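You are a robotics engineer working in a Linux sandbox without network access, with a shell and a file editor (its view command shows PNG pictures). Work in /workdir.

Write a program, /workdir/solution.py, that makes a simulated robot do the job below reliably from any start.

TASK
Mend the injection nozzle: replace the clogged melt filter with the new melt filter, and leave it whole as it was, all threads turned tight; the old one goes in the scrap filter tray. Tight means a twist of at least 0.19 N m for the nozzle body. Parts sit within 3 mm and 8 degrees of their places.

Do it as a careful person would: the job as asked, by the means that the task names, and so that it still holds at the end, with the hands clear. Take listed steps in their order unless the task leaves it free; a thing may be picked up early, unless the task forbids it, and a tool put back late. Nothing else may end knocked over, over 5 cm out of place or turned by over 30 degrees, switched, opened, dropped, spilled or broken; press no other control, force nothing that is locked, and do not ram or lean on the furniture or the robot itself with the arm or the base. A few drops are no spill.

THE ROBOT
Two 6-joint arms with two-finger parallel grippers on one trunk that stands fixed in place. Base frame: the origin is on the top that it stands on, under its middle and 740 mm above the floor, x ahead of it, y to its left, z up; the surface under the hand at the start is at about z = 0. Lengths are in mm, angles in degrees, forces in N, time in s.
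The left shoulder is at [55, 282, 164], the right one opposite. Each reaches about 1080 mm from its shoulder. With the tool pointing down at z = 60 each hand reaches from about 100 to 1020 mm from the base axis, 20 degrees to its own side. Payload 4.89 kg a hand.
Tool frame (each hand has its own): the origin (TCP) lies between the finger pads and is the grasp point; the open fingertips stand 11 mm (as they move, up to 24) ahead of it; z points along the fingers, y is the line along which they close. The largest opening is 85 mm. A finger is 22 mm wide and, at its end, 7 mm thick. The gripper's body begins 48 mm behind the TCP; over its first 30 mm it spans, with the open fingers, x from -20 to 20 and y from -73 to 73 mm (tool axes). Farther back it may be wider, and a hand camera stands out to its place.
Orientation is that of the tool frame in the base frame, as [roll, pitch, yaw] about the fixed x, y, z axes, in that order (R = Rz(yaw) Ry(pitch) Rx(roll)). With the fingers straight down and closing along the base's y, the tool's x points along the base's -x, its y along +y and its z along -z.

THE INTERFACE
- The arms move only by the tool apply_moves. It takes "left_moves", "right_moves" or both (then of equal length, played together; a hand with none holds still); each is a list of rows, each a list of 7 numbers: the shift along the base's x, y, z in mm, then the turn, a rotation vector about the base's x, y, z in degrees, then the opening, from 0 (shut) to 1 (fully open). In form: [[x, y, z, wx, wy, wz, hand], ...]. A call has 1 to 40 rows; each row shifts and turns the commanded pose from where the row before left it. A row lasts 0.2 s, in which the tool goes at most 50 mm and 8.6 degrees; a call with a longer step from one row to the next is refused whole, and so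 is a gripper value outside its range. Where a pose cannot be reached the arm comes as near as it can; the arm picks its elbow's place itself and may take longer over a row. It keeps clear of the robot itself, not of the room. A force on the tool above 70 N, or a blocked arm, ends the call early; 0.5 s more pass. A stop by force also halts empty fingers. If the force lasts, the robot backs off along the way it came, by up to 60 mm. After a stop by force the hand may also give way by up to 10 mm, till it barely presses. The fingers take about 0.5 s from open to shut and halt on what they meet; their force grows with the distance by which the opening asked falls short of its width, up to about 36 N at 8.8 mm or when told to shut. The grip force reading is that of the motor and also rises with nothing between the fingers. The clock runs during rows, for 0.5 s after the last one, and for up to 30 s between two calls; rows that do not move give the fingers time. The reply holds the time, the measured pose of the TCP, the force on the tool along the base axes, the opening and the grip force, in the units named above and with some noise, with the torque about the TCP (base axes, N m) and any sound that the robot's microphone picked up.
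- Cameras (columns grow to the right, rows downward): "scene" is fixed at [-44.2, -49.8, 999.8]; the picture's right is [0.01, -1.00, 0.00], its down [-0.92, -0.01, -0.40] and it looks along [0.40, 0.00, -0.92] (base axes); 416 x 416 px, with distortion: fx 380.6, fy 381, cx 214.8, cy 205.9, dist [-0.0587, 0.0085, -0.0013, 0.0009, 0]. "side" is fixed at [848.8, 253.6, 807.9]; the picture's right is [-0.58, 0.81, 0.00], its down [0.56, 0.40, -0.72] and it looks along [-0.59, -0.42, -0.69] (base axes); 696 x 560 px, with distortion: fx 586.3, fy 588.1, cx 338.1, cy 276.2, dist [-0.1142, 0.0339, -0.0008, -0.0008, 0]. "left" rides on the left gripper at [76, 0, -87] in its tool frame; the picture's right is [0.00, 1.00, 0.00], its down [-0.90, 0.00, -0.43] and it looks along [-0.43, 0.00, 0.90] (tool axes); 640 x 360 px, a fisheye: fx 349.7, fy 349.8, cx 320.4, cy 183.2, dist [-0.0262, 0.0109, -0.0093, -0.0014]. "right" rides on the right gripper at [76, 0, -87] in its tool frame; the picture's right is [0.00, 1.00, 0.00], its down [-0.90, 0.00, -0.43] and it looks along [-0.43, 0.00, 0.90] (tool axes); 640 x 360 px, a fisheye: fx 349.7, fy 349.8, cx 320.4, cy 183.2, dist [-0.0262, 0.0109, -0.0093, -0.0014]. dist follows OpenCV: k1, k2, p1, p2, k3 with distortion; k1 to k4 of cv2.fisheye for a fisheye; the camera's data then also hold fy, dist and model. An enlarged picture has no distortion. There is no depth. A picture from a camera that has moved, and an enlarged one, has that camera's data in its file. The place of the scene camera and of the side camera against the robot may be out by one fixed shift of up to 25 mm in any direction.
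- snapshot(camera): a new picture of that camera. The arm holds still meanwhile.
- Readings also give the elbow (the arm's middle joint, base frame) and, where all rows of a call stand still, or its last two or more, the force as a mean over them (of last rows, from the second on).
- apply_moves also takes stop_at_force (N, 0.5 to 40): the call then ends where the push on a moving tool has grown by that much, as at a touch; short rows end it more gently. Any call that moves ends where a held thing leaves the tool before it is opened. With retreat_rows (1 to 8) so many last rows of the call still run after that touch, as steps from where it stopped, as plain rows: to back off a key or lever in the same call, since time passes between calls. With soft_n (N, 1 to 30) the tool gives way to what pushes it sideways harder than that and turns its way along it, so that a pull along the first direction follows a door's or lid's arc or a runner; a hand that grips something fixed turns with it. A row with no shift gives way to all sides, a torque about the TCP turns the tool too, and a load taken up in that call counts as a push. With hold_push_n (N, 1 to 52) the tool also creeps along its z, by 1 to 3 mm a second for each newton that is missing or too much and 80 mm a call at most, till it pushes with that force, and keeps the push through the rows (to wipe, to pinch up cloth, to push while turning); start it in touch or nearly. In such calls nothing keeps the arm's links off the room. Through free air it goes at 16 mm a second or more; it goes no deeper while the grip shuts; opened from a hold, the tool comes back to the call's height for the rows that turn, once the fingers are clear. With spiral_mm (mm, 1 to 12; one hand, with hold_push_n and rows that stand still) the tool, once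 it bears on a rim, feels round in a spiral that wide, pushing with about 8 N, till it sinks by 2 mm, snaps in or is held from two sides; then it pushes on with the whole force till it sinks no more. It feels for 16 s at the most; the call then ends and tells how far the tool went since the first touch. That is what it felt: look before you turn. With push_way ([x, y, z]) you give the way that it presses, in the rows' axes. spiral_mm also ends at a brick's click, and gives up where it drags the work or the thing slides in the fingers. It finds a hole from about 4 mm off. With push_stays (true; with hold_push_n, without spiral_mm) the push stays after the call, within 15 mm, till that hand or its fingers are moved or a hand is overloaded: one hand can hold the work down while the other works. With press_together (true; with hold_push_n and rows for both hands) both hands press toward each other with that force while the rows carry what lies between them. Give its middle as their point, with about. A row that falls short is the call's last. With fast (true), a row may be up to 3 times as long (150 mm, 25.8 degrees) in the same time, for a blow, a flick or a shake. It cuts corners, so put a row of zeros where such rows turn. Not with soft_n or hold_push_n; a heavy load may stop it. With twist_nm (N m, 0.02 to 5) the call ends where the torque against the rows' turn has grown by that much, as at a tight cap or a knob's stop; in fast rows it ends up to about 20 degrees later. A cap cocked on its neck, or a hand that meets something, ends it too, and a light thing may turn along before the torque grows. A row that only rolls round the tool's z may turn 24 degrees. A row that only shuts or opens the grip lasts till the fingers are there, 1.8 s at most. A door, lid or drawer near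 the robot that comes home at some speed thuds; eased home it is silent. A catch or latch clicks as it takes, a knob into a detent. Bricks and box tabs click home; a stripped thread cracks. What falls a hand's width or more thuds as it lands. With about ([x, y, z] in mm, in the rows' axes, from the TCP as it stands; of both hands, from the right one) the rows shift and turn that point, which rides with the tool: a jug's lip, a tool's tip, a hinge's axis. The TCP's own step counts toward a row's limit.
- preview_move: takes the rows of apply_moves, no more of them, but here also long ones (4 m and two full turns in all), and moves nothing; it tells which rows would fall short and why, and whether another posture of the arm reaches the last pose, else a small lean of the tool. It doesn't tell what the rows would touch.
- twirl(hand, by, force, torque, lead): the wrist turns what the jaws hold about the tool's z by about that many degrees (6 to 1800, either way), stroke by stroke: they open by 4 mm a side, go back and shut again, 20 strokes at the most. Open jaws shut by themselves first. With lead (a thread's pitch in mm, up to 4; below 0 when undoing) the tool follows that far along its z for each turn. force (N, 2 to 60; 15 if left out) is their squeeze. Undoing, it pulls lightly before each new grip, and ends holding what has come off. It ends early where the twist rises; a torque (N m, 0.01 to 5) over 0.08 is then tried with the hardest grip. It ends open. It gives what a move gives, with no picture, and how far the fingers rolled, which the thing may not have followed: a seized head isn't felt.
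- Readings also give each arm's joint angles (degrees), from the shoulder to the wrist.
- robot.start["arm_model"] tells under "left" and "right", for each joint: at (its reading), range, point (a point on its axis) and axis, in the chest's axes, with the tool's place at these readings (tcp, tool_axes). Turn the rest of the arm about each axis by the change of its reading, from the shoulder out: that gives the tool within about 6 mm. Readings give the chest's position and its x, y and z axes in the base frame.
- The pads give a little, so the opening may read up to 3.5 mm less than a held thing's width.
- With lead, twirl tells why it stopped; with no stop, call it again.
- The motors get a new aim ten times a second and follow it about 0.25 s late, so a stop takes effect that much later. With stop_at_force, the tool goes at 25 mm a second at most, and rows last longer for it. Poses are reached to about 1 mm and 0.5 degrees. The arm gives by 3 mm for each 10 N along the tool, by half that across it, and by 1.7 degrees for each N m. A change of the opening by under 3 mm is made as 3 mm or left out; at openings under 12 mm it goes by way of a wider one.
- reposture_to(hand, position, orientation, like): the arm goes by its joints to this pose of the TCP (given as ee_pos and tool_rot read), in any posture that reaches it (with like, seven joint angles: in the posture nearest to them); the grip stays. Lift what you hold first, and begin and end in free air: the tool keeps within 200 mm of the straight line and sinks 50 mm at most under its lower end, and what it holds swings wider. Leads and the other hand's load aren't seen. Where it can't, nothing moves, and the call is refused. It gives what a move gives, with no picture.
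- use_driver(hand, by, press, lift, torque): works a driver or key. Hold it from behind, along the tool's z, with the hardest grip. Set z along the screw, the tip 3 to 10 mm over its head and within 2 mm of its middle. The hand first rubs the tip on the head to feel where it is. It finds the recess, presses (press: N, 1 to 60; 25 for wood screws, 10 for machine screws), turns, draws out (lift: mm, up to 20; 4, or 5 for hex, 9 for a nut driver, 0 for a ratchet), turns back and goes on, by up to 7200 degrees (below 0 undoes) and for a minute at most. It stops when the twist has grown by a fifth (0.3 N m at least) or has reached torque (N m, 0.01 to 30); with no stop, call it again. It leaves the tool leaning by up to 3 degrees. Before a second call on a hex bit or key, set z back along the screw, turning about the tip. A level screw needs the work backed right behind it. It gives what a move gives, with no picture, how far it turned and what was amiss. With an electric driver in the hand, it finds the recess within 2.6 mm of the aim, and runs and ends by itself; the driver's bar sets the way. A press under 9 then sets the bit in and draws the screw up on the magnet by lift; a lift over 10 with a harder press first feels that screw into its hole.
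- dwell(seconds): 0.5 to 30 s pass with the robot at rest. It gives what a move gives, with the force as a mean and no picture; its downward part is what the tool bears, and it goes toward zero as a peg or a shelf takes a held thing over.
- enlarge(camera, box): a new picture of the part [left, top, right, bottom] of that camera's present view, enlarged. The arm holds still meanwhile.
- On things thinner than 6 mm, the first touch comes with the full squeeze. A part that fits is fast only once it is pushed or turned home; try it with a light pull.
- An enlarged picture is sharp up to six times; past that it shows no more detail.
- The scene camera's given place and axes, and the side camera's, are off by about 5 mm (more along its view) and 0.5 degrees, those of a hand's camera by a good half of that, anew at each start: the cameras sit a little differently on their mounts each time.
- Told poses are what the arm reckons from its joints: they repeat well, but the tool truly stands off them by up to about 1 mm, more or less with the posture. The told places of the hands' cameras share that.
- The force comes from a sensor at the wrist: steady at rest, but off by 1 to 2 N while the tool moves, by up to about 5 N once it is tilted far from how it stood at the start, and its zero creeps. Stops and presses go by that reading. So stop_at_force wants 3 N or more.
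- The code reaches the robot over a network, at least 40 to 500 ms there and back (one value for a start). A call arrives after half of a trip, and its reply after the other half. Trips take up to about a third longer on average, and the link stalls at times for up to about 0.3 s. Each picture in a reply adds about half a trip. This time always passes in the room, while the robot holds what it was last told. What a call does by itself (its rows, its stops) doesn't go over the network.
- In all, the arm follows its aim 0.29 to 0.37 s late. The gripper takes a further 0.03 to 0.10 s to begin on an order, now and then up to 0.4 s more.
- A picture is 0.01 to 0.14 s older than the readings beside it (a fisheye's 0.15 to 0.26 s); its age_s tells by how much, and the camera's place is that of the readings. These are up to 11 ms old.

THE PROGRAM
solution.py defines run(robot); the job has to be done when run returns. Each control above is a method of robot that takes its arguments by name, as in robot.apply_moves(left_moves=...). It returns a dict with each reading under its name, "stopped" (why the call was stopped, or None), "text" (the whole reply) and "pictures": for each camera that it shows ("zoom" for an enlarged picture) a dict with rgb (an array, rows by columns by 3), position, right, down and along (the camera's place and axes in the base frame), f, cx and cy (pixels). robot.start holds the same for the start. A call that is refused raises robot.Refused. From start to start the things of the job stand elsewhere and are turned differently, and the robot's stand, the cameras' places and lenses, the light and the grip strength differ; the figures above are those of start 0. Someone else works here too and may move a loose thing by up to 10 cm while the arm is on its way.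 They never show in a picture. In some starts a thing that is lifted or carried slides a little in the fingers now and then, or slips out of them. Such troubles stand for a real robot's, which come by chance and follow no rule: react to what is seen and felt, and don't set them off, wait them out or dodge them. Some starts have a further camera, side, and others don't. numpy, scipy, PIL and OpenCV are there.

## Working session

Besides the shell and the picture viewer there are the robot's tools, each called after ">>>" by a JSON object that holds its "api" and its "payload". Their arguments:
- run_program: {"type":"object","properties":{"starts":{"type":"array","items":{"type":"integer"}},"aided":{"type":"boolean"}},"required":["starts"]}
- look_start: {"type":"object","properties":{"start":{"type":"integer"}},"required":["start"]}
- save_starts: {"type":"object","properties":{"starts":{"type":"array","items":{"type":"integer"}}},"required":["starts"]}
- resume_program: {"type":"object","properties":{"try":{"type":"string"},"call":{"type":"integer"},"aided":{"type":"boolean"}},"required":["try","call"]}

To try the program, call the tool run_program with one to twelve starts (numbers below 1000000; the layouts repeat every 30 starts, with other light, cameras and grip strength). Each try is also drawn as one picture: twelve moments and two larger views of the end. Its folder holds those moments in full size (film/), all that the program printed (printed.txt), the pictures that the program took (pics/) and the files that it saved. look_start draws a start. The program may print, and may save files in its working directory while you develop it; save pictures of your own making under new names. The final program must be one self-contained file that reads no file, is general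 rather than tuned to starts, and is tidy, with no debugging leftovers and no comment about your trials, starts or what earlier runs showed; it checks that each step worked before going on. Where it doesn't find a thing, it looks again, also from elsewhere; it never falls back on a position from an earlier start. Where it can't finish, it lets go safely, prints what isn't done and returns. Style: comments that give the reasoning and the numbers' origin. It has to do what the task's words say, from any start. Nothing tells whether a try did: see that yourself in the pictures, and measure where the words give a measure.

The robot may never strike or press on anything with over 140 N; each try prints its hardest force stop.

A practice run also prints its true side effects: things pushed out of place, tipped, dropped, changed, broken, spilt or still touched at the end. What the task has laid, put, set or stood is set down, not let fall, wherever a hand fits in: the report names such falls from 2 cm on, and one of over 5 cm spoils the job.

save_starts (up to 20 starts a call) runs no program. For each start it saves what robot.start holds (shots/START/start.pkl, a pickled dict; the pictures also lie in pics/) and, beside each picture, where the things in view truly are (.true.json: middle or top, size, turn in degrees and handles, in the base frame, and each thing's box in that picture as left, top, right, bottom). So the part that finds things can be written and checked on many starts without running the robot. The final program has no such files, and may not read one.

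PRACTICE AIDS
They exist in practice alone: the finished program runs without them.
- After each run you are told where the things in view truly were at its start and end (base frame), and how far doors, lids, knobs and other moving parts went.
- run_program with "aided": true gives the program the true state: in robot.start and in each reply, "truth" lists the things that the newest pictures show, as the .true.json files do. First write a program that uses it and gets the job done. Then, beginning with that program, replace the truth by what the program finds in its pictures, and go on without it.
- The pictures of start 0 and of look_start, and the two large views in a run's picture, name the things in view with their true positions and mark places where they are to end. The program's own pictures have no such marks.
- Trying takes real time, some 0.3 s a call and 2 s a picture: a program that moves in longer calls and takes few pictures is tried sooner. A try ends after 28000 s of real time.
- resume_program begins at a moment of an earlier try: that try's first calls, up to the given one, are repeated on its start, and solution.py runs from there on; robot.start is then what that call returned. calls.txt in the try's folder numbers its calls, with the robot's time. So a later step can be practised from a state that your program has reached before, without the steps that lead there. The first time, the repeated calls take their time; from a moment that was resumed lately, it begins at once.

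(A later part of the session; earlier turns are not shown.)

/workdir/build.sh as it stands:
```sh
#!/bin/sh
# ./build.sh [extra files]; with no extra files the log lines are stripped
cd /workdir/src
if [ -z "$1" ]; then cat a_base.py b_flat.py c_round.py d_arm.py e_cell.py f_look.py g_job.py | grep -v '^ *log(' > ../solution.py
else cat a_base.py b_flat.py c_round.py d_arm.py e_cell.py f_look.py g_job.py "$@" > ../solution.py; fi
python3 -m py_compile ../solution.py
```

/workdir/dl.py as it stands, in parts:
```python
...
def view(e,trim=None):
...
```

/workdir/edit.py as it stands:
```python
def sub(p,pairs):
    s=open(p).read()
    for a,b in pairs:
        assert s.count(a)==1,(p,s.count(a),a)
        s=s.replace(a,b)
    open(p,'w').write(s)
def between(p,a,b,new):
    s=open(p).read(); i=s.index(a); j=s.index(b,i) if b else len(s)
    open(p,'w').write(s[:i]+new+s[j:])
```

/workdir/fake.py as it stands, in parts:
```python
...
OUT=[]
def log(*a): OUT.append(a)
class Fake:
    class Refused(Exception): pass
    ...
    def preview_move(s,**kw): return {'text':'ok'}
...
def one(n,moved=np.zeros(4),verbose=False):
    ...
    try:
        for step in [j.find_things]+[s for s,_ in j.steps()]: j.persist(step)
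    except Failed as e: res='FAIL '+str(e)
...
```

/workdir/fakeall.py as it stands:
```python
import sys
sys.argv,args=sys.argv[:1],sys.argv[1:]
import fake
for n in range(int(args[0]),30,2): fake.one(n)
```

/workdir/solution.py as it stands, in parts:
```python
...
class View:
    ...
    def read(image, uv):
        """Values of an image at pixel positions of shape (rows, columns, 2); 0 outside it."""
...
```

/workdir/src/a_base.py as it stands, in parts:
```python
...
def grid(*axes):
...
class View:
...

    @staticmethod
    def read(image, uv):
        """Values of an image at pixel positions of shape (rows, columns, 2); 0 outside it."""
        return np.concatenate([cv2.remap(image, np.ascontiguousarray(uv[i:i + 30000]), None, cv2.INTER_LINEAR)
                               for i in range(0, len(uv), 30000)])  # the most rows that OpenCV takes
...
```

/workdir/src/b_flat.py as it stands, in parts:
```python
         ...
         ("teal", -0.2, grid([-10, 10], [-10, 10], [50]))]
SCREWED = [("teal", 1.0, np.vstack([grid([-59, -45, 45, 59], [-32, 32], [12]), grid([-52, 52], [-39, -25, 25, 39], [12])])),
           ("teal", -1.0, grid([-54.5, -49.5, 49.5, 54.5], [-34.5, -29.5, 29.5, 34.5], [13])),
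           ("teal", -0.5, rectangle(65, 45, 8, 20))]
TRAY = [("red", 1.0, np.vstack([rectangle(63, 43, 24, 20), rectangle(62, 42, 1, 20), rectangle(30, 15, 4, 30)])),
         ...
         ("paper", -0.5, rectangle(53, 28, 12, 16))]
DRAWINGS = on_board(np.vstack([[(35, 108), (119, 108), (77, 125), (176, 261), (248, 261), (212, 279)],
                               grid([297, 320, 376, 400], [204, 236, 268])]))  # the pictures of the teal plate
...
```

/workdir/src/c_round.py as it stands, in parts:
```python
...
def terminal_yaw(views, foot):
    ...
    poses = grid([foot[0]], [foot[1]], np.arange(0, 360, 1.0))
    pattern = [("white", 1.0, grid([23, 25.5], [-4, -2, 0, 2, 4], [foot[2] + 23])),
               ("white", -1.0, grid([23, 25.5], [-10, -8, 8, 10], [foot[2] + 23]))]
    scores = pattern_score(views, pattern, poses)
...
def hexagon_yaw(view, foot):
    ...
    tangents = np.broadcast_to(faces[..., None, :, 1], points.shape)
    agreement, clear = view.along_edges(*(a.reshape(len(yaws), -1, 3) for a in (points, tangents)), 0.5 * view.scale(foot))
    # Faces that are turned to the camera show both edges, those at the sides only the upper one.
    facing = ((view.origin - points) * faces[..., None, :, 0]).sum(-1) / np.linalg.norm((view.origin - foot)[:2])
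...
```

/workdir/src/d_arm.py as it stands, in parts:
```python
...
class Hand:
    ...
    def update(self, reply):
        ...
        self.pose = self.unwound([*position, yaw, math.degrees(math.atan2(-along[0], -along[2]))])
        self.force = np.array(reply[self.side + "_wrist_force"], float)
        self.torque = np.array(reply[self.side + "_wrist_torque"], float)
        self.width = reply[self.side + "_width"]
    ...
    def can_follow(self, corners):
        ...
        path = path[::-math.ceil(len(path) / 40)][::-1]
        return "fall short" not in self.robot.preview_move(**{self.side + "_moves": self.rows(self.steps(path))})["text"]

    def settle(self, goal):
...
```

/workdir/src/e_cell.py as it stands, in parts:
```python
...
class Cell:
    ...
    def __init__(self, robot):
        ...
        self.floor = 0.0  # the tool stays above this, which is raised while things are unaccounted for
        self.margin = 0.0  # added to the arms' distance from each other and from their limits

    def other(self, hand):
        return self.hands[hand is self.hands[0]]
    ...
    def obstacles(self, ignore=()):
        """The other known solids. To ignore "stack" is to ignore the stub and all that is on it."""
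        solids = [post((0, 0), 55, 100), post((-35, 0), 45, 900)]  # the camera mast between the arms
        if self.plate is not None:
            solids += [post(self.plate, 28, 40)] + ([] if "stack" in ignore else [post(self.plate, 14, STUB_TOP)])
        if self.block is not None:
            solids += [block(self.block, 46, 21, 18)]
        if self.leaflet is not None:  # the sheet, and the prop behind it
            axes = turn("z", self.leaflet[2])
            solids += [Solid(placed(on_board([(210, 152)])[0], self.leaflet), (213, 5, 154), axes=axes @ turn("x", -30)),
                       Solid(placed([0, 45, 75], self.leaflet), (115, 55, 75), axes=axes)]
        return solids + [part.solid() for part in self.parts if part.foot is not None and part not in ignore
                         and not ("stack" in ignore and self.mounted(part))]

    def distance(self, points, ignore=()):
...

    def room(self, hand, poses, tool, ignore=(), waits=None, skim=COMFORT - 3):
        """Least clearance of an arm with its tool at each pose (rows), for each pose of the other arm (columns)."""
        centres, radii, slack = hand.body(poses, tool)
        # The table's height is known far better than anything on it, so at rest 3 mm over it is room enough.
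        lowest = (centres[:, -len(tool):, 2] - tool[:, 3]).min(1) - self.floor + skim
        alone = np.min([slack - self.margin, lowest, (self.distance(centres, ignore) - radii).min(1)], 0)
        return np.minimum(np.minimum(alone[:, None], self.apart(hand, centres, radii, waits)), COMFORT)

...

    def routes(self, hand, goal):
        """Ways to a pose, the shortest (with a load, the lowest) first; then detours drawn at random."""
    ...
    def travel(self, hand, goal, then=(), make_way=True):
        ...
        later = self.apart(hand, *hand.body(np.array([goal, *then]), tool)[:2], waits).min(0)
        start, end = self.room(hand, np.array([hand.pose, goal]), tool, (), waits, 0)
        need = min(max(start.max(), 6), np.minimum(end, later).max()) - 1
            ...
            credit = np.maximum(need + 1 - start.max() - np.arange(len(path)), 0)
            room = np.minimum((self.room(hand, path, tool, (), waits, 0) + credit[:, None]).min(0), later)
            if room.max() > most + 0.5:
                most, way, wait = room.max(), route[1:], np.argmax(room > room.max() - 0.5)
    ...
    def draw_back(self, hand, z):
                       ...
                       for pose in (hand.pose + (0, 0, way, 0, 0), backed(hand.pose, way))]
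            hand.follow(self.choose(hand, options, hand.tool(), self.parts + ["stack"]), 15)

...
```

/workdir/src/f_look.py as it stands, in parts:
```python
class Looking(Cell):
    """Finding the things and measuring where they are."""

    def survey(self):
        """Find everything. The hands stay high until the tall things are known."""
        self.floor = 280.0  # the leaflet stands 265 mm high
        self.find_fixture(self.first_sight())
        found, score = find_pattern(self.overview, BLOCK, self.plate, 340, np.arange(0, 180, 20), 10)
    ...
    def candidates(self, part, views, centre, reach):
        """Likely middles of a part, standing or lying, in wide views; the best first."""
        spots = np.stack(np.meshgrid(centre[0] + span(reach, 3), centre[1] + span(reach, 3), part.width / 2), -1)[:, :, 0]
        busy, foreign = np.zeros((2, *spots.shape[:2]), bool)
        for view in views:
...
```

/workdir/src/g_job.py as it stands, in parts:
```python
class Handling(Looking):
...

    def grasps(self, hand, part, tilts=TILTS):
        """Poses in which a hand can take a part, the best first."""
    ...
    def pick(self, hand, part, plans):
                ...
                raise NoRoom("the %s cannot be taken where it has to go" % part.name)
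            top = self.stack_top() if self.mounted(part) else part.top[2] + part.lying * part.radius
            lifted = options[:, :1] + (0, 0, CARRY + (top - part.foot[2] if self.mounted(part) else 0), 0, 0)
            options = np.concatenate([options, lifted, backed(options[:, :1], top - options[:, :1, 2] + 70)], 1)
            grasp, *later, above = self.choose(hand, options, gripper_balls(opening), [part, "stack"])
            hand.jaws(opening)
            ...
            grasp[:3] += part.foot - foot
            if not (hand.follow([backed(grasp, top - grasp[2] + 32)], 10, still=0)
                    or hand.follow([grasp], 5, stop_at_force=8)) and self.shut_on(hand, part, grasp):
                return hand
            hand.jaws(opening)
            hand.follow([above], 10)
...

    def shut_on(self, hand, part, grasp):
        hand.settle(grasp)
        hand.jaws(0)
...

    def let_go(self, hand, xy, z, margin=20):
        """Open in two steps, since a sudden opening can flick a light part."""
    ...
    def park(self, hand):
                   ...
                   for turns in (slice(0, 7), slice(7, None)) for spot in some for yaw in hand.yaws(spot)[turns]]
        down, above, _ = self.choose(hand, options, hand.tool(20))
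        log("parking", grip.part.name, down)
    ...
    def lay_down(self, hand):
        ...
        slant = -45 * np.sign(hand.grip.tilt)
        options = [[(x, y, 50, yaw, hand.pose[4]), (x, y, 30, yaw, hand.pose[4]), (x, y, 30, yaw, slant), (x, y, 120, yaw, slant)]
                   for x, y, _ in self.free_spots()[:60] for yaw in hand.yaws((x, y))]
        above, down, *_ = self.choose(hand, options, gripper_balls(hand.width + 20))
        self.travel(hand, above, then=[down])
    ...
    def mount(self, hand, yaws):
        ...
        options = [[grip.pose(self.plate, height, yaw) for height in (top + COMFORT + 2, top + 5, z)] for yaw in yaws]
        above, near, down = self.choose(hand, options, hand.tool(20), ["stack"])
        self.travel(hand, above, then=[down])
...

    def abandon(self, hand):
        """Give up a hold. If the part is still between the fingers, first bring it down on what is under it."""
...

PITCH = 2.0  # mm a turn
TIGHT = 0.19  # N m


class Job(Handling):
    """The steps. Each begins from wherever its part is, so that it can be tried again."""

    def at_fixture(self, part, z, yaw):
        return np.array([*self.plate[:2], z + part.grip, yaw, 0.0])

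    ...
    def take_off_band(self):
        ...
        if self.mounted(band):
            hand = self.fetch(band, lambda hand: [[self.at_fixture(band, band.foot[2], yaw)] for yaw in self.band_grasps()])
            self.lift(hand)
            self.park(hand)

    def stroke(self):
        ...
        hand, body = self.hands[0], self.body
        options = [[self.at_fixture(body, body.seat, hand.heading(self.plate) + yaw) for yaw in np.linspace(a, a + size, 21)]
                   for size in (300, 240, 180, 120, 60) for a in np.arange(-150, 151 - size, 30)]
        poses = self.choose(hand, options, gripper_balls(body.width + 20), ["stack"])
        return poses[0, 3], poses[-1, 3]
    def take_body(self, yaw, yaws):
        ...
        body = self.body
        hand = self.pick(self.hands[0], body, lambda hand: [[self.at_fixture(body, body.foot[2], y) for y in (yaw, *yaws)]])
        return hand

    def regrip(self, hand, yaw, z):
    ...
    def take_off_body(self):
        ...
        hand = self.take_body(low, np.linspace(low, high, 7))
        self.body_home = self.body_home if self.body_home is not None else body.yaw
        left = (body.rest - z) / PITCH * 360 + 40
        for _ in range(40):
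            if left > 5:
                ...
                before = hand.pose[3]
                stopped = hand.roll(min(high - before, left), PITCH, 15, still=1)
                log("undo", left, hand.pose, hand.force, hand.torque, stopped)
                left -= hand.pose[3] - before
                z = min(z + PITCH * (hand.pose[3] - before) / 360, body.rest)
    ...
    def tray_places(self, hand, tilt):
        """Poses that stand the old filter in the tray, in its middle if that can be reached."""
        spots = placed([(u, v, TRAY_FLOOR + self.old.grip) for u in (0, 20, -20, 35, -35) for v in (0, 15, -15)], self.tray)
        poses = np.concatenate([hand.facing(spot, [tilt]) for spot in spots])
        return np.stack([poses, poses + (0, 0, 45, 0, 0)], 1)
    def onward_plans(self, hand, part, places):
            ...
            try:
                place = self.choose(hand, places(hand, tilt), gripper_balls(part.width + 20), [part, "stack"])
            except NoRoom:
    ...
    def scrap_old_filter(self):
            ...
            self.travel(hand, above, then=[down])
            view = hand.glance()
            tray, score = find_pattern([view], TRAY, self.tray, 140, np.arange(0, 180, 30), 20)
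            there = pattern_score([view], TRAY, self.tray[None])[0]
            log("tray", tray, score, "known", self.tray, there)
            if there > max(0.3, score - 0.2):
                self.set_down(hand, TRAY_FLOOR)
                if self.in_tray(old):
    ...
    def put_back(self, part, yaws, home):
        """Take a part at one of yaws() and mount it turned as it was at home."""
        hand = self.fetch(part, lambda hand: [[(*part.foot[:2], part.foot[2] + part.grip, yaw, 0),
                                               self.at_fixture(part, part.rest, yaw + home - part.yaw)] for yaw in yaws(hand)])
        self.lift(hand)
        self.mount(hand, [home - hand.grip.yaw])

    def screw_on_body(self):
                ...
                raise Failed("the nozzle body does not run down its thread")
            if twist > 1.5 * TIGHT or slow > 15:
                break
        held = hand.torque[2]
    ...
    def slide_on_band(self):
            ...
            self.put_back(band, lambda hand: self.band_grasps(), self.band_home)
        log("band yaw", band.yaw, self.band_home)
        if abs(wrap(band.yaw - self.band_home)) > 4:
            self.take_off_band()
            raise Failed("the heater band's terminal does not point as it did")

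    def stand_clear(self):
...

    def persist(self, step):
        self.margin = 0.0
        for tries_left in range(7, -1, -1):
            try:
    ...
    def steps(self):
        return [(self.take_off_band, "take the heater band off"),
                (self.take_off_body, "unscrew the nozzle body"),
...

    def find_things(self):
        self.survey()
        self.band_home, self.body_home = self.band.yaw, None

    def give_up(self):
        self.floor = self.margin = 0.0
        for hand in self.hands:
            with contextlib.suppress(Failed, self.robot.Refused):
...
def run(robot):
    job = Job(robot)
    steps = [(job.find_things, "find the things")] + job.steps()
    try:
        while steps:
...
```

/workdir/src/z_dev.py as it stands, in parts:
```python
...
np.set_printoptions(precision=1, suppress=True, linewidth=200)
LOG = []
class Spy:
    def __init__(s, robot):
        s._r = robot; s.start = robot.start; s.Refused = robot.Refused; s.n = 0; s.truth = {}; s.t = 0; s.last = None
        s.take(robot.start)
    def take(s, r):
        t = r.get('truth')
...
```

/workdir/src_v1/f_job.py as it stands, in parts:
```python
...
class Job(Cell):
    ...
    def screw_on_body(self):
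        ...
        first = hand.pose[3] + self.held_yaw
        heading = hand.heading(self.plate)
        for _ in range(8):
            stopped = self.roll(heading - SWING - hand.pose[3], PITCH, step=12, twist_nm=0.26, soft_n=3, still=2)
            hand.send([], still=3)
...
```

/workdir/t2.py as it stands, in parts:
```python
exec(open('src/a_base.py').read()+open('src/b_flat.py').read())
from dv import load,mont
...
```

```bash
cd /workdir && cp -r src src_bak_027 && python3 - <<'EOF'
from edit import sub, between
sub('src/e_cell.py', [
('''        """The other known solids. To ignore "stack" is to ignore the stub and all that is on it."""
        solids = [post((0, 0), 55, 100), post((-35, 0), 45, 900)]  # the camera mast between the arms
        if self.plate is not None:
            solids += [post(self.plate, 28, 40)] + ([] if "stack" in ignore else [post(self.plate, 14, STUB_TOP)])
''','''        """The other known solids; ignore may hold parts, and "stub"."""
        solids = [post((0, 0), 55, 100), post((-35, 0), 45, 900)]  # the camera mast between the arms
        if self.plate is not None:
            solids += [post(self.plate, 28, 40)] + ([] if "stub" in ignore else [post(self.plate, 14, STUB_TOP)])
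'''),
('''        return solids + [part.solid() for part in self.parts if part.foot is not None and part not in ignore
                         and not ("stack" in ignore and self.mounted(part))]
''','''        return solids + [part.solid() for part in self.parts if part.foot is not None and part not in ignore]
'''),
('''    def room(self, hand, poses, tool, ignore=(), waits=None, skim=COMFORT - 3):
        """Least clearance of an arm with its tool at each pose (rows), for each pose of the other arm (columns)."""
        centres, radii, slack = hand.body(poses, tool)
        # The table's height is known far better than anything on it, so at rest 3 mm over it is room enough.
        lowest = (centres[:, -len(tool):, 2] - tool[:, 3]).min(1) - self.floor + skim
        alone = np.min([slack - self.margin, lowest, (self.distance(centres, ignore) - radii).min(1)], 0)
''','''    def room(self, hand, poses, tool, ignore=(), waits=None, passing=False):
        """Least clearance of an arm with its tool at each pose (rows), for each pose of the other arm (columns)."""
        centres, radii, slack = hand.body(poses, tool)
        lowest = (centres[:, -len(tool):, 2] - tool[:, 3]).min(1) - self.floor
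        gaps = self.distance(centres, ignore)
        if not passing:
            # The table's height is known far better than anything on it, so at work 3 mm over it is room enough.
            # And a hand on the fixture's axis is meant to be round what stands there.
            lowest += COMFORT - 3
            on_axis = np.linalg.norm(poses[:, :2] - self.plate[:2], axis=1) < 8
            gaps[on_axis] = self.distance(centres[on_axis], [*ignore, "stub", *filter(self.mounted, self.parts)])
        alone = np.min([slack - self.margin, lowest, (gaps - radii).min(1)], 0)
'''),
('np.array([hand.pose, goal]), tool, (), waits, 0)','np.array([hand.pose, goal]), tool, waits=waits, passing=True)'),
('''            room = np.minimum((self.room(hand, path, tool, (), waits, 0) + credit[:, None]).min(0), later)
''','''            room = self.room(hand, path, tool, waits=waits, passing=True) + credit[:, None]
            room = np.minimum(room.min(0), later)
'''),
('hand.tool(), self.parts + ["stack"]), 15)','hand.tool(), self.parts), 15)'),
('''        self.margin = 0.0  # added to the arms' distance from each other and from their limits
''','''        self.margin = 0.0  # added to the arms' distance from each other and from their limits
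        self.blocked = []  # grasps on the way to which a hand met something
'''),
])
sub('src/g_job.py', [
('''            top = self.stack_top() if self.mounted(part) else part.top[2] + part.lying * part.radius
            lifted''','''            tried = [any((np.abs(grasp - pose) < (10, 10, 10, 25, 25)).all() for pose in self.blocked)
                     for grasp in hand.unwound(options[:, 0])]
            options = options if all(tried) else options[np.logical_not(tried)]
            top = self.stack_top() if self.mounted(part) else part.top[2] + part.lying * part.radius
            lifted'''),
('gripper_balls(opening), [part, "stack"])','gripper_balls(opening), [part])'),
('''            if not (hand.follow([backed(grasp, top - grasp[2] + 32)], 10, still=0)
                    or hand.follow([grasp], 5, stop_at_force=8)) and self.shut_on(hand, part, grasp):
                return hand
''','''            if hand.follow([backed(grasp, top - grasp[2] + 32)], 10, still=0) or hand.follow([grasp], 5, stop_at_force=8):
                self.blocked.append(grasp)
            elif self.shut_on(hand, part, grasp):
                return hand
'''),
('self.choose(hand, options, hand.tool(20), ["stack"])','self.choose(hand, options, hand.tool(20))'),
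('gripper_balls(body.width + 20), ["stack"])','gripper_balls(body.width + 20))'),
('gripper_balls(part.width + 20), [part, "stack"])','gripper_balls(part.width + 20), [part])'),
('''        log("band yaw", band.yaw, self.band_home)
        if abs(wrap(band.yaw - self.band_home)) > 4:
            self.take_off_band()
            raise Failed("the heater band's terminal does not point as it did")
''','''        for _ in range(3):  # being round, it can roll a little between the pads
            error = wrap(self.band_home - band.yaw)
            log("band yaw", band.yaw, self.band_home)
            if abs(error) < 3.5:
                return
            hand = self.pick(self.hands[0], band, lambda hand: [
                [self.at_fixture(band, band.seat, yaw + more) for more in (0, error)] for yaw in self.band_grasps()])
            hand.roll(wrap(self.band_home - band.yaw), 0, 5, still=2)
            self.release(hand, self.plate, band.seat)
        raise Failed("the heater band's terminal does not point as it did")
'''),
('''            hand = self.fetch(band, lambda hand: [[self.at_fixture(band, band.foot[2], yaw)] for yaw in self.band_grasps()])
''','''            hand = self.fetch(band, lambda hand: [[self.at_fixture(band, band.foot[2], yaw)] for yaw in self.band_grasps()])
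            self.band_home = band.yaw if self.band_home is None else self.band_home
'''),
('''    def find_things(self):
        self.survey()
        self.band_home, self.body_home = self.band.yaw, None

''',''),
('''    """The steps. Each begins from wherever its part is, so that it can be tried again."""
''','''    """The steps. Each begins from wherever its part is, so that it can be tried again."""

    band_home = body_home = None  # the yaws that they had when they were first taken
'''),
('''        return [(self.take_off_band, "take the heater band off"),''','''        return [(self.survey, "find the things"),
                (self.take_off_band, "take the heater band off"),'''),
('''    steps = [(job.find_things, "find the things")] + job.steps()
''','''    steps = job.steps()
'''),
('self.body_home = self.body_home if self.body_home is not None else body.yaw','self.body_home = body.yaw if self.body_home is None else self.body_home'),
])
sub('fake.py',[("[j.find_things]+[s for s,_ in j.steps()]","[s for s,_ in j.steps()]")])
EOF
grep -n '"stack"' src/*.py; grep -n "self.plate" src/f_look.py | head -20
```

```text
10:        found, score = find_pattern(self.overview, BLOCK, self.plate, 340, np.arange(0, 180, 20), 10)
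12:        self.find_tray(self.overview, self.plate, 450)
13:        self.search(self.new, placed([0, 0, 0], self.plate), 340, self.overview)
18:            self.plate, score = find_pattern([view], PLATE, (550, 0), 540, np.arange(0, 180, 20))
20:                tray, score = find_pattern([view], TRAY, self.plate, 450, np.arange(0, 180, 30), 20)
21:                middle = (self.plate + tray if score > 0.45 else 2 * self.plate)[:2] / 2
29:        hand, rough = self.hands[0], self.plate[:2]
34:                self.plate, score = find_pattern(self.overview, PLATE, rough, 70, np.arange(0, 180, 10), 8)
38:        first.origin[:2] += self.plate[:2] - rough  # a fixed camera may be out by 25 mm
41:            part.stand(self.plate, part.seat)
45:        hand.trim, self.plate, misfit = fit_camera(close, self.plate, self.body.top[2])
46:        log("calibrated", hand.side, hand.trim, self.plate, misfit)
50:            part.stand(self.plate, part.seat)
72:        back = hand.shoulder[:2] - self.plate[:2]
73:        spots = [(*(self.plate[:2] + back / np.linalg.norm(back) * d), z) for d in (0, 25, 50, 80)]
81:        return self.hands[0].close_up(placed(np.vstack([SCREWS, 130 * UP]), self.plate), 18)
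106:        for more in itertools.chain([[]], self.lookouts(self.plate)):
108:            leaflet, score = max((find_pattern(some, LEAFLET, self.plate, 420, np.arange(0, 360, 10), 20)
165:        if centre[2] > 35 and np.linalg.norm(centre[:2] - self.plate[:2]) < 25:
166:            yield placed([0, 0, part.rest + part.height / 2], self.plate)
```

```bash
cd /workdir && (python3 fakeall.py 0 > /tmp/f0.txt 2>&1 & python3 fakeall.py 1 > /tmp/f1.txt 2>&1; wait); cat /tmp/f0.txt /tmp/f1.txt | cut -c1-200; echo -n "027_start44 172 " > resume.txt; ./build.sh z_dev.py z_res.py
```

```text
0  ok left rows 1000 cpu 8 min room 9 max tries 20 waits 0 tilts [0, 0, 0, 10, 0, 0] []
2  ok left rows 984 cpu 8 min room 9 max tries 14 waits 0 tilts [0, 0, 0, 0, 0, 0] []
4  ok left rows 975 cpu 9 min room 9 max tries 20 waits 0 tilts [0, 0, 0, 0, 0, 0] []
6  ok left rows 985 cpu 9 min room 8 max tries 18 waits 0 tilts [0, 0, 0, 20, 0, 0] []
8  ok left rows 995 cpu 9 min room 9 max tries 20 waits 1 tilts [0, 0, 0, 0, 0, 0] []
10  ok left rows 990 cpu 9 min room 9 max tries 20 waits 1 tilts [0, 0, 0, 0, 0, 0] []
12  ok left rows 1027 cpu 8 min room 9 max tries 20 waits 0 tilts [0, 0, 0, 0, 0, 0] []
14  ok left rows 996 cpu 8 min room 9 max tries 20 waits 1 tilts [0, 0, 0, 0, 0, 0] []
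16  ok left rows 977 cpu 8 min room 9 max tries 18 waits 0 tilts [0, 0, 0, 0, 0, 0] []
18  ok left rows 1008 cpu 9 min room 9 max tries 64 waits 1 tilts [0, 0, 0, 0, 0, 0] []
20  ok left rows 1008 cpu 8 min room 9 max tries 20 waits 1 tilts [0, 0, 0, 0, 0, 0] []
22  ok left rows 979 cpu 9 min room 9 max tries 20 waits 0 tilts [0, 0, 0, 0, 0, 0] []
24  ok left rows 973 cpu 8 min room 9 max tries 18 waits 0 tilts [0, 0, 0, 0, 0, 0] []
26  ok left rows 970 cpu 9 min room 9 max tries 20 waits 0 tilts [0, 0, 0, 0, 0, 0] []
28  ok left rows 979 cpu 9 min room 9 max tries 17 waits 0 tilts [0, 0, 0, 0, 0, 0] []
1  ok left rows 972 cpu 8 min room 9 max tries 18 waits 0 tilts [0, 0, 0, 0, 0, 0] []
3  ok left rows 968 cpu 8 min room 9 max tries 20 waits 0 tilts [0, 0, 0, 10, 0, 0] []
5  ok left rows 1070 cpu 10 min room 9 max tries 27 waits 2 tilts [0, 0, 40, 0, 0, 0] []
7  ok left rows 1021 cpu 9 min room 9 max tries 20 waits 0 tilts [0, 0, 50, 10, 0, 0] []
9  ok left rows 973 cpu 8 min room 9 max tries 17 waits 0 tilts [0, 0, 0, 0, 0, 0] []
11  ok left rows 1045 cpu 10 min room 9 max tries 20 waits 1 tilts [0, 0, 30, 10, 0, 0] []
13  ok left rows 993 cpu 9 min room 9 max tries 14 waits 0 tilts [0, 0, 50, 10, 0, 0] []
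15  ok left rows 986 cpu 9 min room 9 max tries 14 waits 0 tilts [0, 0, 10, 0, 0, 0] []
17  ok left rows 1007 cpu 8 min room 9 max tries 20 waits 0 tilts [0, 0, 0, 0, 0, 0] []
19  ok left rows 975 cpu 8 min room 7 max tries 18 waits 1 tilts [0, 0, 0, 20, 0, 0] []
21  ok left rows 979 cpu 8 min room 5 max tries 20 waits 0 tilts [0, 0, 0, 20, 0, 0] []
23  ok left rows 1026 cpu 8 min room 9 max tries 19 waits 0 tilts [0, 0, 0, 10, 0, 0] []
25  ok left rows 991 cpu 8 min room 9 max tries 19 waits 1 tilts [0, 0, 0, 20, 0, 0] []
27  ok left rows 980 cpu 9 min room 9 max tries 20 waits 1 tilts [0, 0, 0, 0, 0, 0] []
29  ok left rows 1016 cpu 9 min room 9 max tries 25 waits 2 tilts [0, 0, 0, 0, 0, 0] []
```

>>> {"api": "resume_program", "payload": {"try": "027_start44", "call": 172, "aided": true}}

```text
start 44: the program ran to its end; ended at 435 s after 33 calls; force stops 0; side effects: none; picture: runs/028_start44/film.png
truly, at the start (base frame, mm): new melt filter middle [93.0, -154.0, 23.0], turned 7.0 degrees; heater band middle [197.0, 10.0, 78.0], turned -90.0 degrees; nozzle body middle [200.0, 10.0, 85.0], turned -90.0 degrees; scrap top [162.0, 212.0, 4.0], turned -85.0 degrees; nozzle leaflet middle [474.0, 15.0, 133.0], turned -70.0 degrees; parts bin middle [550.0, 530.0, 60.0], turned -89.0 degrees; brass bush middle [474.0, 529.0, 15.0], turned 180.0 degrees; parts bin middle [550.0, -510.0, 60.0], turned -89.0 degrees; sealing ring middle [551.0, -481.0, 8.0], turned 180.0 degrees; sealing ring middle [491.0, -482.0, 8.0], turned 180.0 degrees; brass bush middle [474.0, 570.0, 15.0], turned 180.0 degrees; brass bush middle [526.0, 572.0, 15.0], turned 180.0 degrees
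truly, at the end (base frame, mm): new melt filter middle [200.0, 10.0, 65.0], turned 27.0 degrees; heater band middle [197.0, 10.0, 78.0], turned -90.0 degrees; nozzle body middle [200.0, 10.0, 85.0], turned -89.0 degrees; clogged melt filter middle [163.0, 190.0, 27.0], turned -71.0 degrees; scrap top [162.0, 212.0, 4.0], turned -85.0 degrees; parts bin middle [550.0, -510.0, 60.0], turned -89.0 degrees; sealing ring middle [489.0, -536.0, 8.0], turned 180.0 degrees
```

```bash
cd /workdir && ./build.sh && wc solution.py && awk 'length>120 {print FILENAME":"FNR": "length}' solution.py; python3 -m pyflakes solution.py 2>&1 | head; python3 - <<'EOF'
import ast,re,collections
s=open('/workdir/solution.py').read(); t=ast.parse(s)
names=collections.Counter(re.findall(r'[A-Za-z_]\w*',s))
for n in ast.walk(t):
    if isinstance(n,(ast.FunctionDef,ast.ClassDef)) and names[n.name]<2: print('unused def',n.name)
    if isinstance(n,ast.FunctionDef):
        st={x.id for x in ast.walk(n) if isinstance(x,ast.Name) and isinstance(x.ctx,ast.Store)}|{a.arg for a in n.args.args}
        ld={x.id for x in ast.walk(n) if isinstance(x,ast.Name) and isinstance(x.ctx,ast.Load)}
        u=st-ld-{'_'}
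        if u: print(n.name,'unused',u)
attrs=collections.defaultdict(lambda:[0,0])
for n in ast.walk(t):
    if isinstance(n,ast.Attribute): attrs[n.attr][isinstance(n.ctx,ast.Load)]+=1
print([a for a,(st,ld) in attrs.items() if st and not ld])
EOF
```

```text
 1560 10375 81583 solution.py
solution.py:172: 124
solution.py:448: 123
solution.py:687: 121
solution.py:790: 121
solution.py:1038: 122
solution.py:1190: 122
solution.py:1290: 130
solution.py:1359: 124
solution.py:1367: 125
solution.py:1375: 124
solution.py:1416: 124
solution.py:1466: 127
python3.13: No module named pyflakes
routes unused {'self'}
grasps unused {'self'}
shut_on unused {'self'}
let_go unused {'self'}
abandon unused {'self'}
take_off_body unused {'stopped'}
scrap_old_filter unused {'tray'}
['force']
```

```bash
cd /workdir && python3 - <<'EOF'
from edit import sub, between
s=open('src/a_base.py').read()
open('src/a_base.py','w').write('''"""Replace the melt filter of an injection nozzle.

The nozzle stands tip up on a fixture. Its heater band slides off upward, its body unscrews from a threaded
stub, and the filter stands loose in that stub. So, as the leaflet draws it: band off, body off, old filter
into the scrap tray, new filter in, body on and tight, band on.

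Every place is found in the pictures, and looked at again from close by just before a hand goes there. Only the
things' sizes and colours are given; they were measured in the hand cameras' pictures. Moves are planned against
a model of both arms and of all that was found. Each step checks its result, and is tried again from wherever
its part then is. Lengths are in mm and angles in degrees, in the base frame.
"""

'''+s)
sub('src/b_flat.py',[
('''SCREWED = [("teal", 1.0, np.vstack([grid([-59, -45, 45, 59], [-32, 32], [12]), grid([-52, 52], [-39, -25, 25, 39], [12])])),
           ("teal", -1.0, grid([-54.5, -49.5, 49.5, 54.5], [-34.5, -29.5, 29.5, 34.5], [13])),
''','''SCREWED = [("teal", 1.0, np.vstack([grid([-59, -45, 45, 59], [-32, 32], [12]),  # the same plate, by its four screws
                                    grid([-52, 52], [-39, -25, 25, 39], [12])])),
           ("teal", -1.0, grid([-54.5, -49.5, 49.5, 54.5], [-34.5, -29.5, 29.5, 34.5], [13])),
'''),
('''DRAWINGS = on_board(''','''# The leaflet is blank paper between its drawings, with none round it and the table in front.
DRAWINGS = on_board('''),
])
sub('src/c_round.py',[
('''    agreement, clear = view.along_edges(*(a.reshape(len(yaws), -1, 3) for a in (points, tangents)), 0.5 * view.scale(foot))
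''','''    agreement, clear = view.along_edges(points.reshape(len(yaws), -1, 3), tangents.reshape(len(yaws), -1, 3),
                                        0.5 * view.scale(foot))
'''),
('''    pattern = [("white", 1.0, grid([23, 25.5], [-4, -2, 0, 2, 4], [foot[2] + 23])),
''','''    pattern = [("white", 1.0, grid([23, 25.5], [-4, -2, 0, 2, 4], [foot[2] + 23])),  # its top is 12 mm wide
'''),
])
sub('src/d_arm.py',[
('''        self.force = np.array(reply[self.side + "_wrist_force"], float)
''',''),
('''        return "fall short" not in self.robot.preview_move(**{self.side + "_moves": self.rows(self.steps(path))})["text"]
''','''        reply = self.robot.preview_move(**{self.side + "_moves": self.rows(self.steps(path))})
        return "fall short" not in reply["text"]
'''),
])
sub('src/e_cell.py',[
('''            axes = turn("z", self.leaflet[2])
            solids += [Solid(placed(on_board([(210, 152)])[0], self.leaflet), (213, 5, 154), axes=axes @ turn("x", -30)),
''','''            axes, middle = turn("z", self.leaflet[2]), placed(on_board([(210, 152)])[0], self.leaflet)
            solids += [Solid(middle, (213, 5, 154), axes=axes @ turn("x", -30)),
'''),
('''    def routes(self, hand, goal):''','''    @staticmethod
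    def routes(hand, goal):'''),
])
sub('src/f_look.py',[
('''        spots = np.stack(np.meshgrid(centre[0] + span(reach, 3), centre[1] + span(reach, 3), part.width / 2), -1)[:, :, 0]
''','''        offsets = span(reach, 3)
        spots = np.stack(np.meshgrid(centre[0] + offsets, centre[1] + offsets, part.width / 2), -1)[:, :, 0]
'''),
('''    """Finding the things and measuring where they are."""
''','''    """Finding the things and measuring where they are.

    A thing that shows whole and sharp scores near 1, and clutter near 0. Shading and hidden edges take
    off about half, so a colour pattern has to score 0.45 or more, and a metal outline about 0.3.
    """
'''),
])
sub('src/g_job.py',[
('''    def grasps(self, hand, part, tilts=TILTS):''','''    @staticmethod
    def grasps(hand, part, tilts=TILTS):'''),
('''    def shut_on(self, hand, part, grasp):
''','''    @staticmethod
    def shut_on(hand, part, grasp):
        """Shut the fingers; returns whether they stopped at the part's width."""
'''),
('''    def let_go(self, hand, xy, z, margin=20):''','''    @staticmethod
    def let_go(hand, xy, z, margin=20):'''),
('''    def abandon(self, hand):''','''    @staticmethod
    def abandon(hand):'''),
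('''            if hand.follow([backed(grasp, top - grasp[2] + 32)], 10, still=0) or hand.follow([grasp], 5, stop_at_force=8):
''','''            near = backed(grasp, top - grasp[2] + 32)  # the fingertips are still over the part's top
            if hand.follow([near], 10, still=0) or hand.follow([grasp], 5, stop_at_force=8):
'''),
('''        options = [[(x, y, 50, yaw, hand.pose[4]), (x, y, 30, yaw, hand.pose[4]), (x, y, 30, yaw, slant), (x, y, 120, yaw, slant)]
                   for x, y, _ in self.free_spots()[:60] for yaw in hand.yaws((x, y))]
''','''        stages = (50, hand.pose[4]), (30, hand.pose[4]), (30, slant), (120, slant)
        options = [[(x, y, z, yaw, tilt) for z, tilt in stages]
                   for x, y, _ in self.free_spots()[:60] for yaw in hand.yaws((x, y))]
'''),
('''            hand = self.fetch(band, lambda hand: [[self.at_fixture(band, band.foot[2], yaw)] for yaw in self.band_grasps()])
''','''            hand = self.fetch(band, lambda hand: [[self.at_fixture(band, band.foot[2], yaw)]
                                                  for yaw in self.band_grasps()])
'''),
('''        options = [[self.at_fixture(body, body.seat, hand.heading(self.plate) + yaw) for yaw in np.linspace(a, a + size, 21)]
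''','''        heading = hand.heading(self.plate)
        options = [[self.at_fixture(body, body.seat, heading + yaw) for yaw in np.linspace(a, a + size, 21)]
'''),
('''        hand = self.pick(self.hands[0], body, lambda hand: [[self.at_fixture(body, body.foot[2], y) for y in (yaw, *yaws)]])
        return hand
''','''        return self.pick(self.hands[0], body,
                         lambda hand: [[self.at_fixture(body, body.foot[2], each) for each in (yaw, *yaws)]])
'''),
('''                stopped = hand.roll(min(high - before, left), PITCH, 15, still=1)
                log("undo", left, hand.pose, hand.force, hand.torque, stopped)
''','''                hand.roll(min(high - before, left), PITCH, 15, still=1)
                log("undo", left, hand.pose, hand.force, hand.torque)
'''),
('''        left = (body.rest - z) / PITCH * 360 + 40
''','''        left = (body.rest - z) / PITCH * 360 + 40  # degrees to the thread's end, and a little past it
'''),
('''        spots = placed([(u, v, TRAY_FLOOR + self.old.grip) for u in (0, 20, -20, 35, -35) for v in (0, 15, -15)], self.tray)
''','''        spots = placed(grid([0, 20, -20, 35, -35], [0, 15, -15], [TRAY_FLOOR + self.old.grip]), self.tray)
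'''),
('''            view = hand.glance()
            tray, score = find_pattern([view], TRAY, self.tray, 140, np.arange(0, 180, 30), 20)
            there = pattern_score([view], TRAY, self.tray[None])[0]
            log("tray", tray, score, "known", self.tray, there)
            if there > max(0.3, score - 0.2):
''','''            view = hand.glance()  # the tray is loose: see that it fits where it was about as well as anywhere
            _, best = find_pattern([view], TRAY, self.tray, 140, np.arange(0, 180, 30), 20)
            there = pattern_score([view], TRAY, self.tray[None])[0]
            log("tray", _, best, "known", self.tray, there)
            if there > max(0.3, best - 0.2):
'''),
('''        hand = self.fetch(part, lambda hand: [[(*part.foot[:2], part.foot[2] + part.grip, yaw, 0),
                                               self.at_fixture(part, part.rest, yaw + home - part.yaw)] for yaw in yaws(hand)])
''','''        hand = self.fetch(part, lambda hand: [[(*part.foot[:2], part.foot[2] + part.grip, yaw, 0),
                                               self.at_fixture(part, part.rest, yaw + home - part.yaw)]
                                              for yaw in yaws(hand)])
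'''),
('''PITCH = 2.0  # mm a turn
TIGHT = 0.19  # N m
''','''PITCH = 2.0  # mm a turn: the body rises 6 mm in the three turns that free it
TIGHT = 0.19  # N m, as the task asks
'''),
('''            if twist > 1.5 * TIGHT or slow > 15:
''','''            if twist > 1.5 * TIGHT or slow > 15:  # half as much again covers the sensor's error
'''),
('''    def persist(self, step):
''','''    def persist(self, step):
        """Do a step, in up to eight attempts."""
'''),
('''    def give_up(self):
''','''    def give_up(self):
        """Set down what is held and raise the hands, as far as that can still be done."""
'''),
])
s=open('src/z_dev.py').read()
s=s.replace("LOG = []\n","""LOG = []
_update = Hand.update
def _update2(self, reply):
    _update(self, reply); self.force = np.array(reply[self.side + "_wrist_force"], float)
Hand.update = _update2
""",1)
open('src/z_dev.py','w').write(s)
sub('fake.py',[("def log(*a): OUT.append(a)","def log(*a): OUT.append(a)\nHand.force=0")])
EOF
./build.sh && awk 'length>120 {print FILENAME":"FNR": "length": "$0}' solution.py; python3 fake.py 5 | head -3 | cut -c1-200; ./build.sh z_dev.py
```

```text
5  ok left rows 1070 cpu 10 min room 9 max tries 27 waits 2 tilts [0, 0, 40, 0, 0, 0] []
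    travel left [ 826.  197.  300. -127.    0.] room 9 need 8 tries 0 wait 0 start 12
    travel left [826. 197. 300.  -7.   0.] room 9 need 8 tries 0 wait 0 start 9
```

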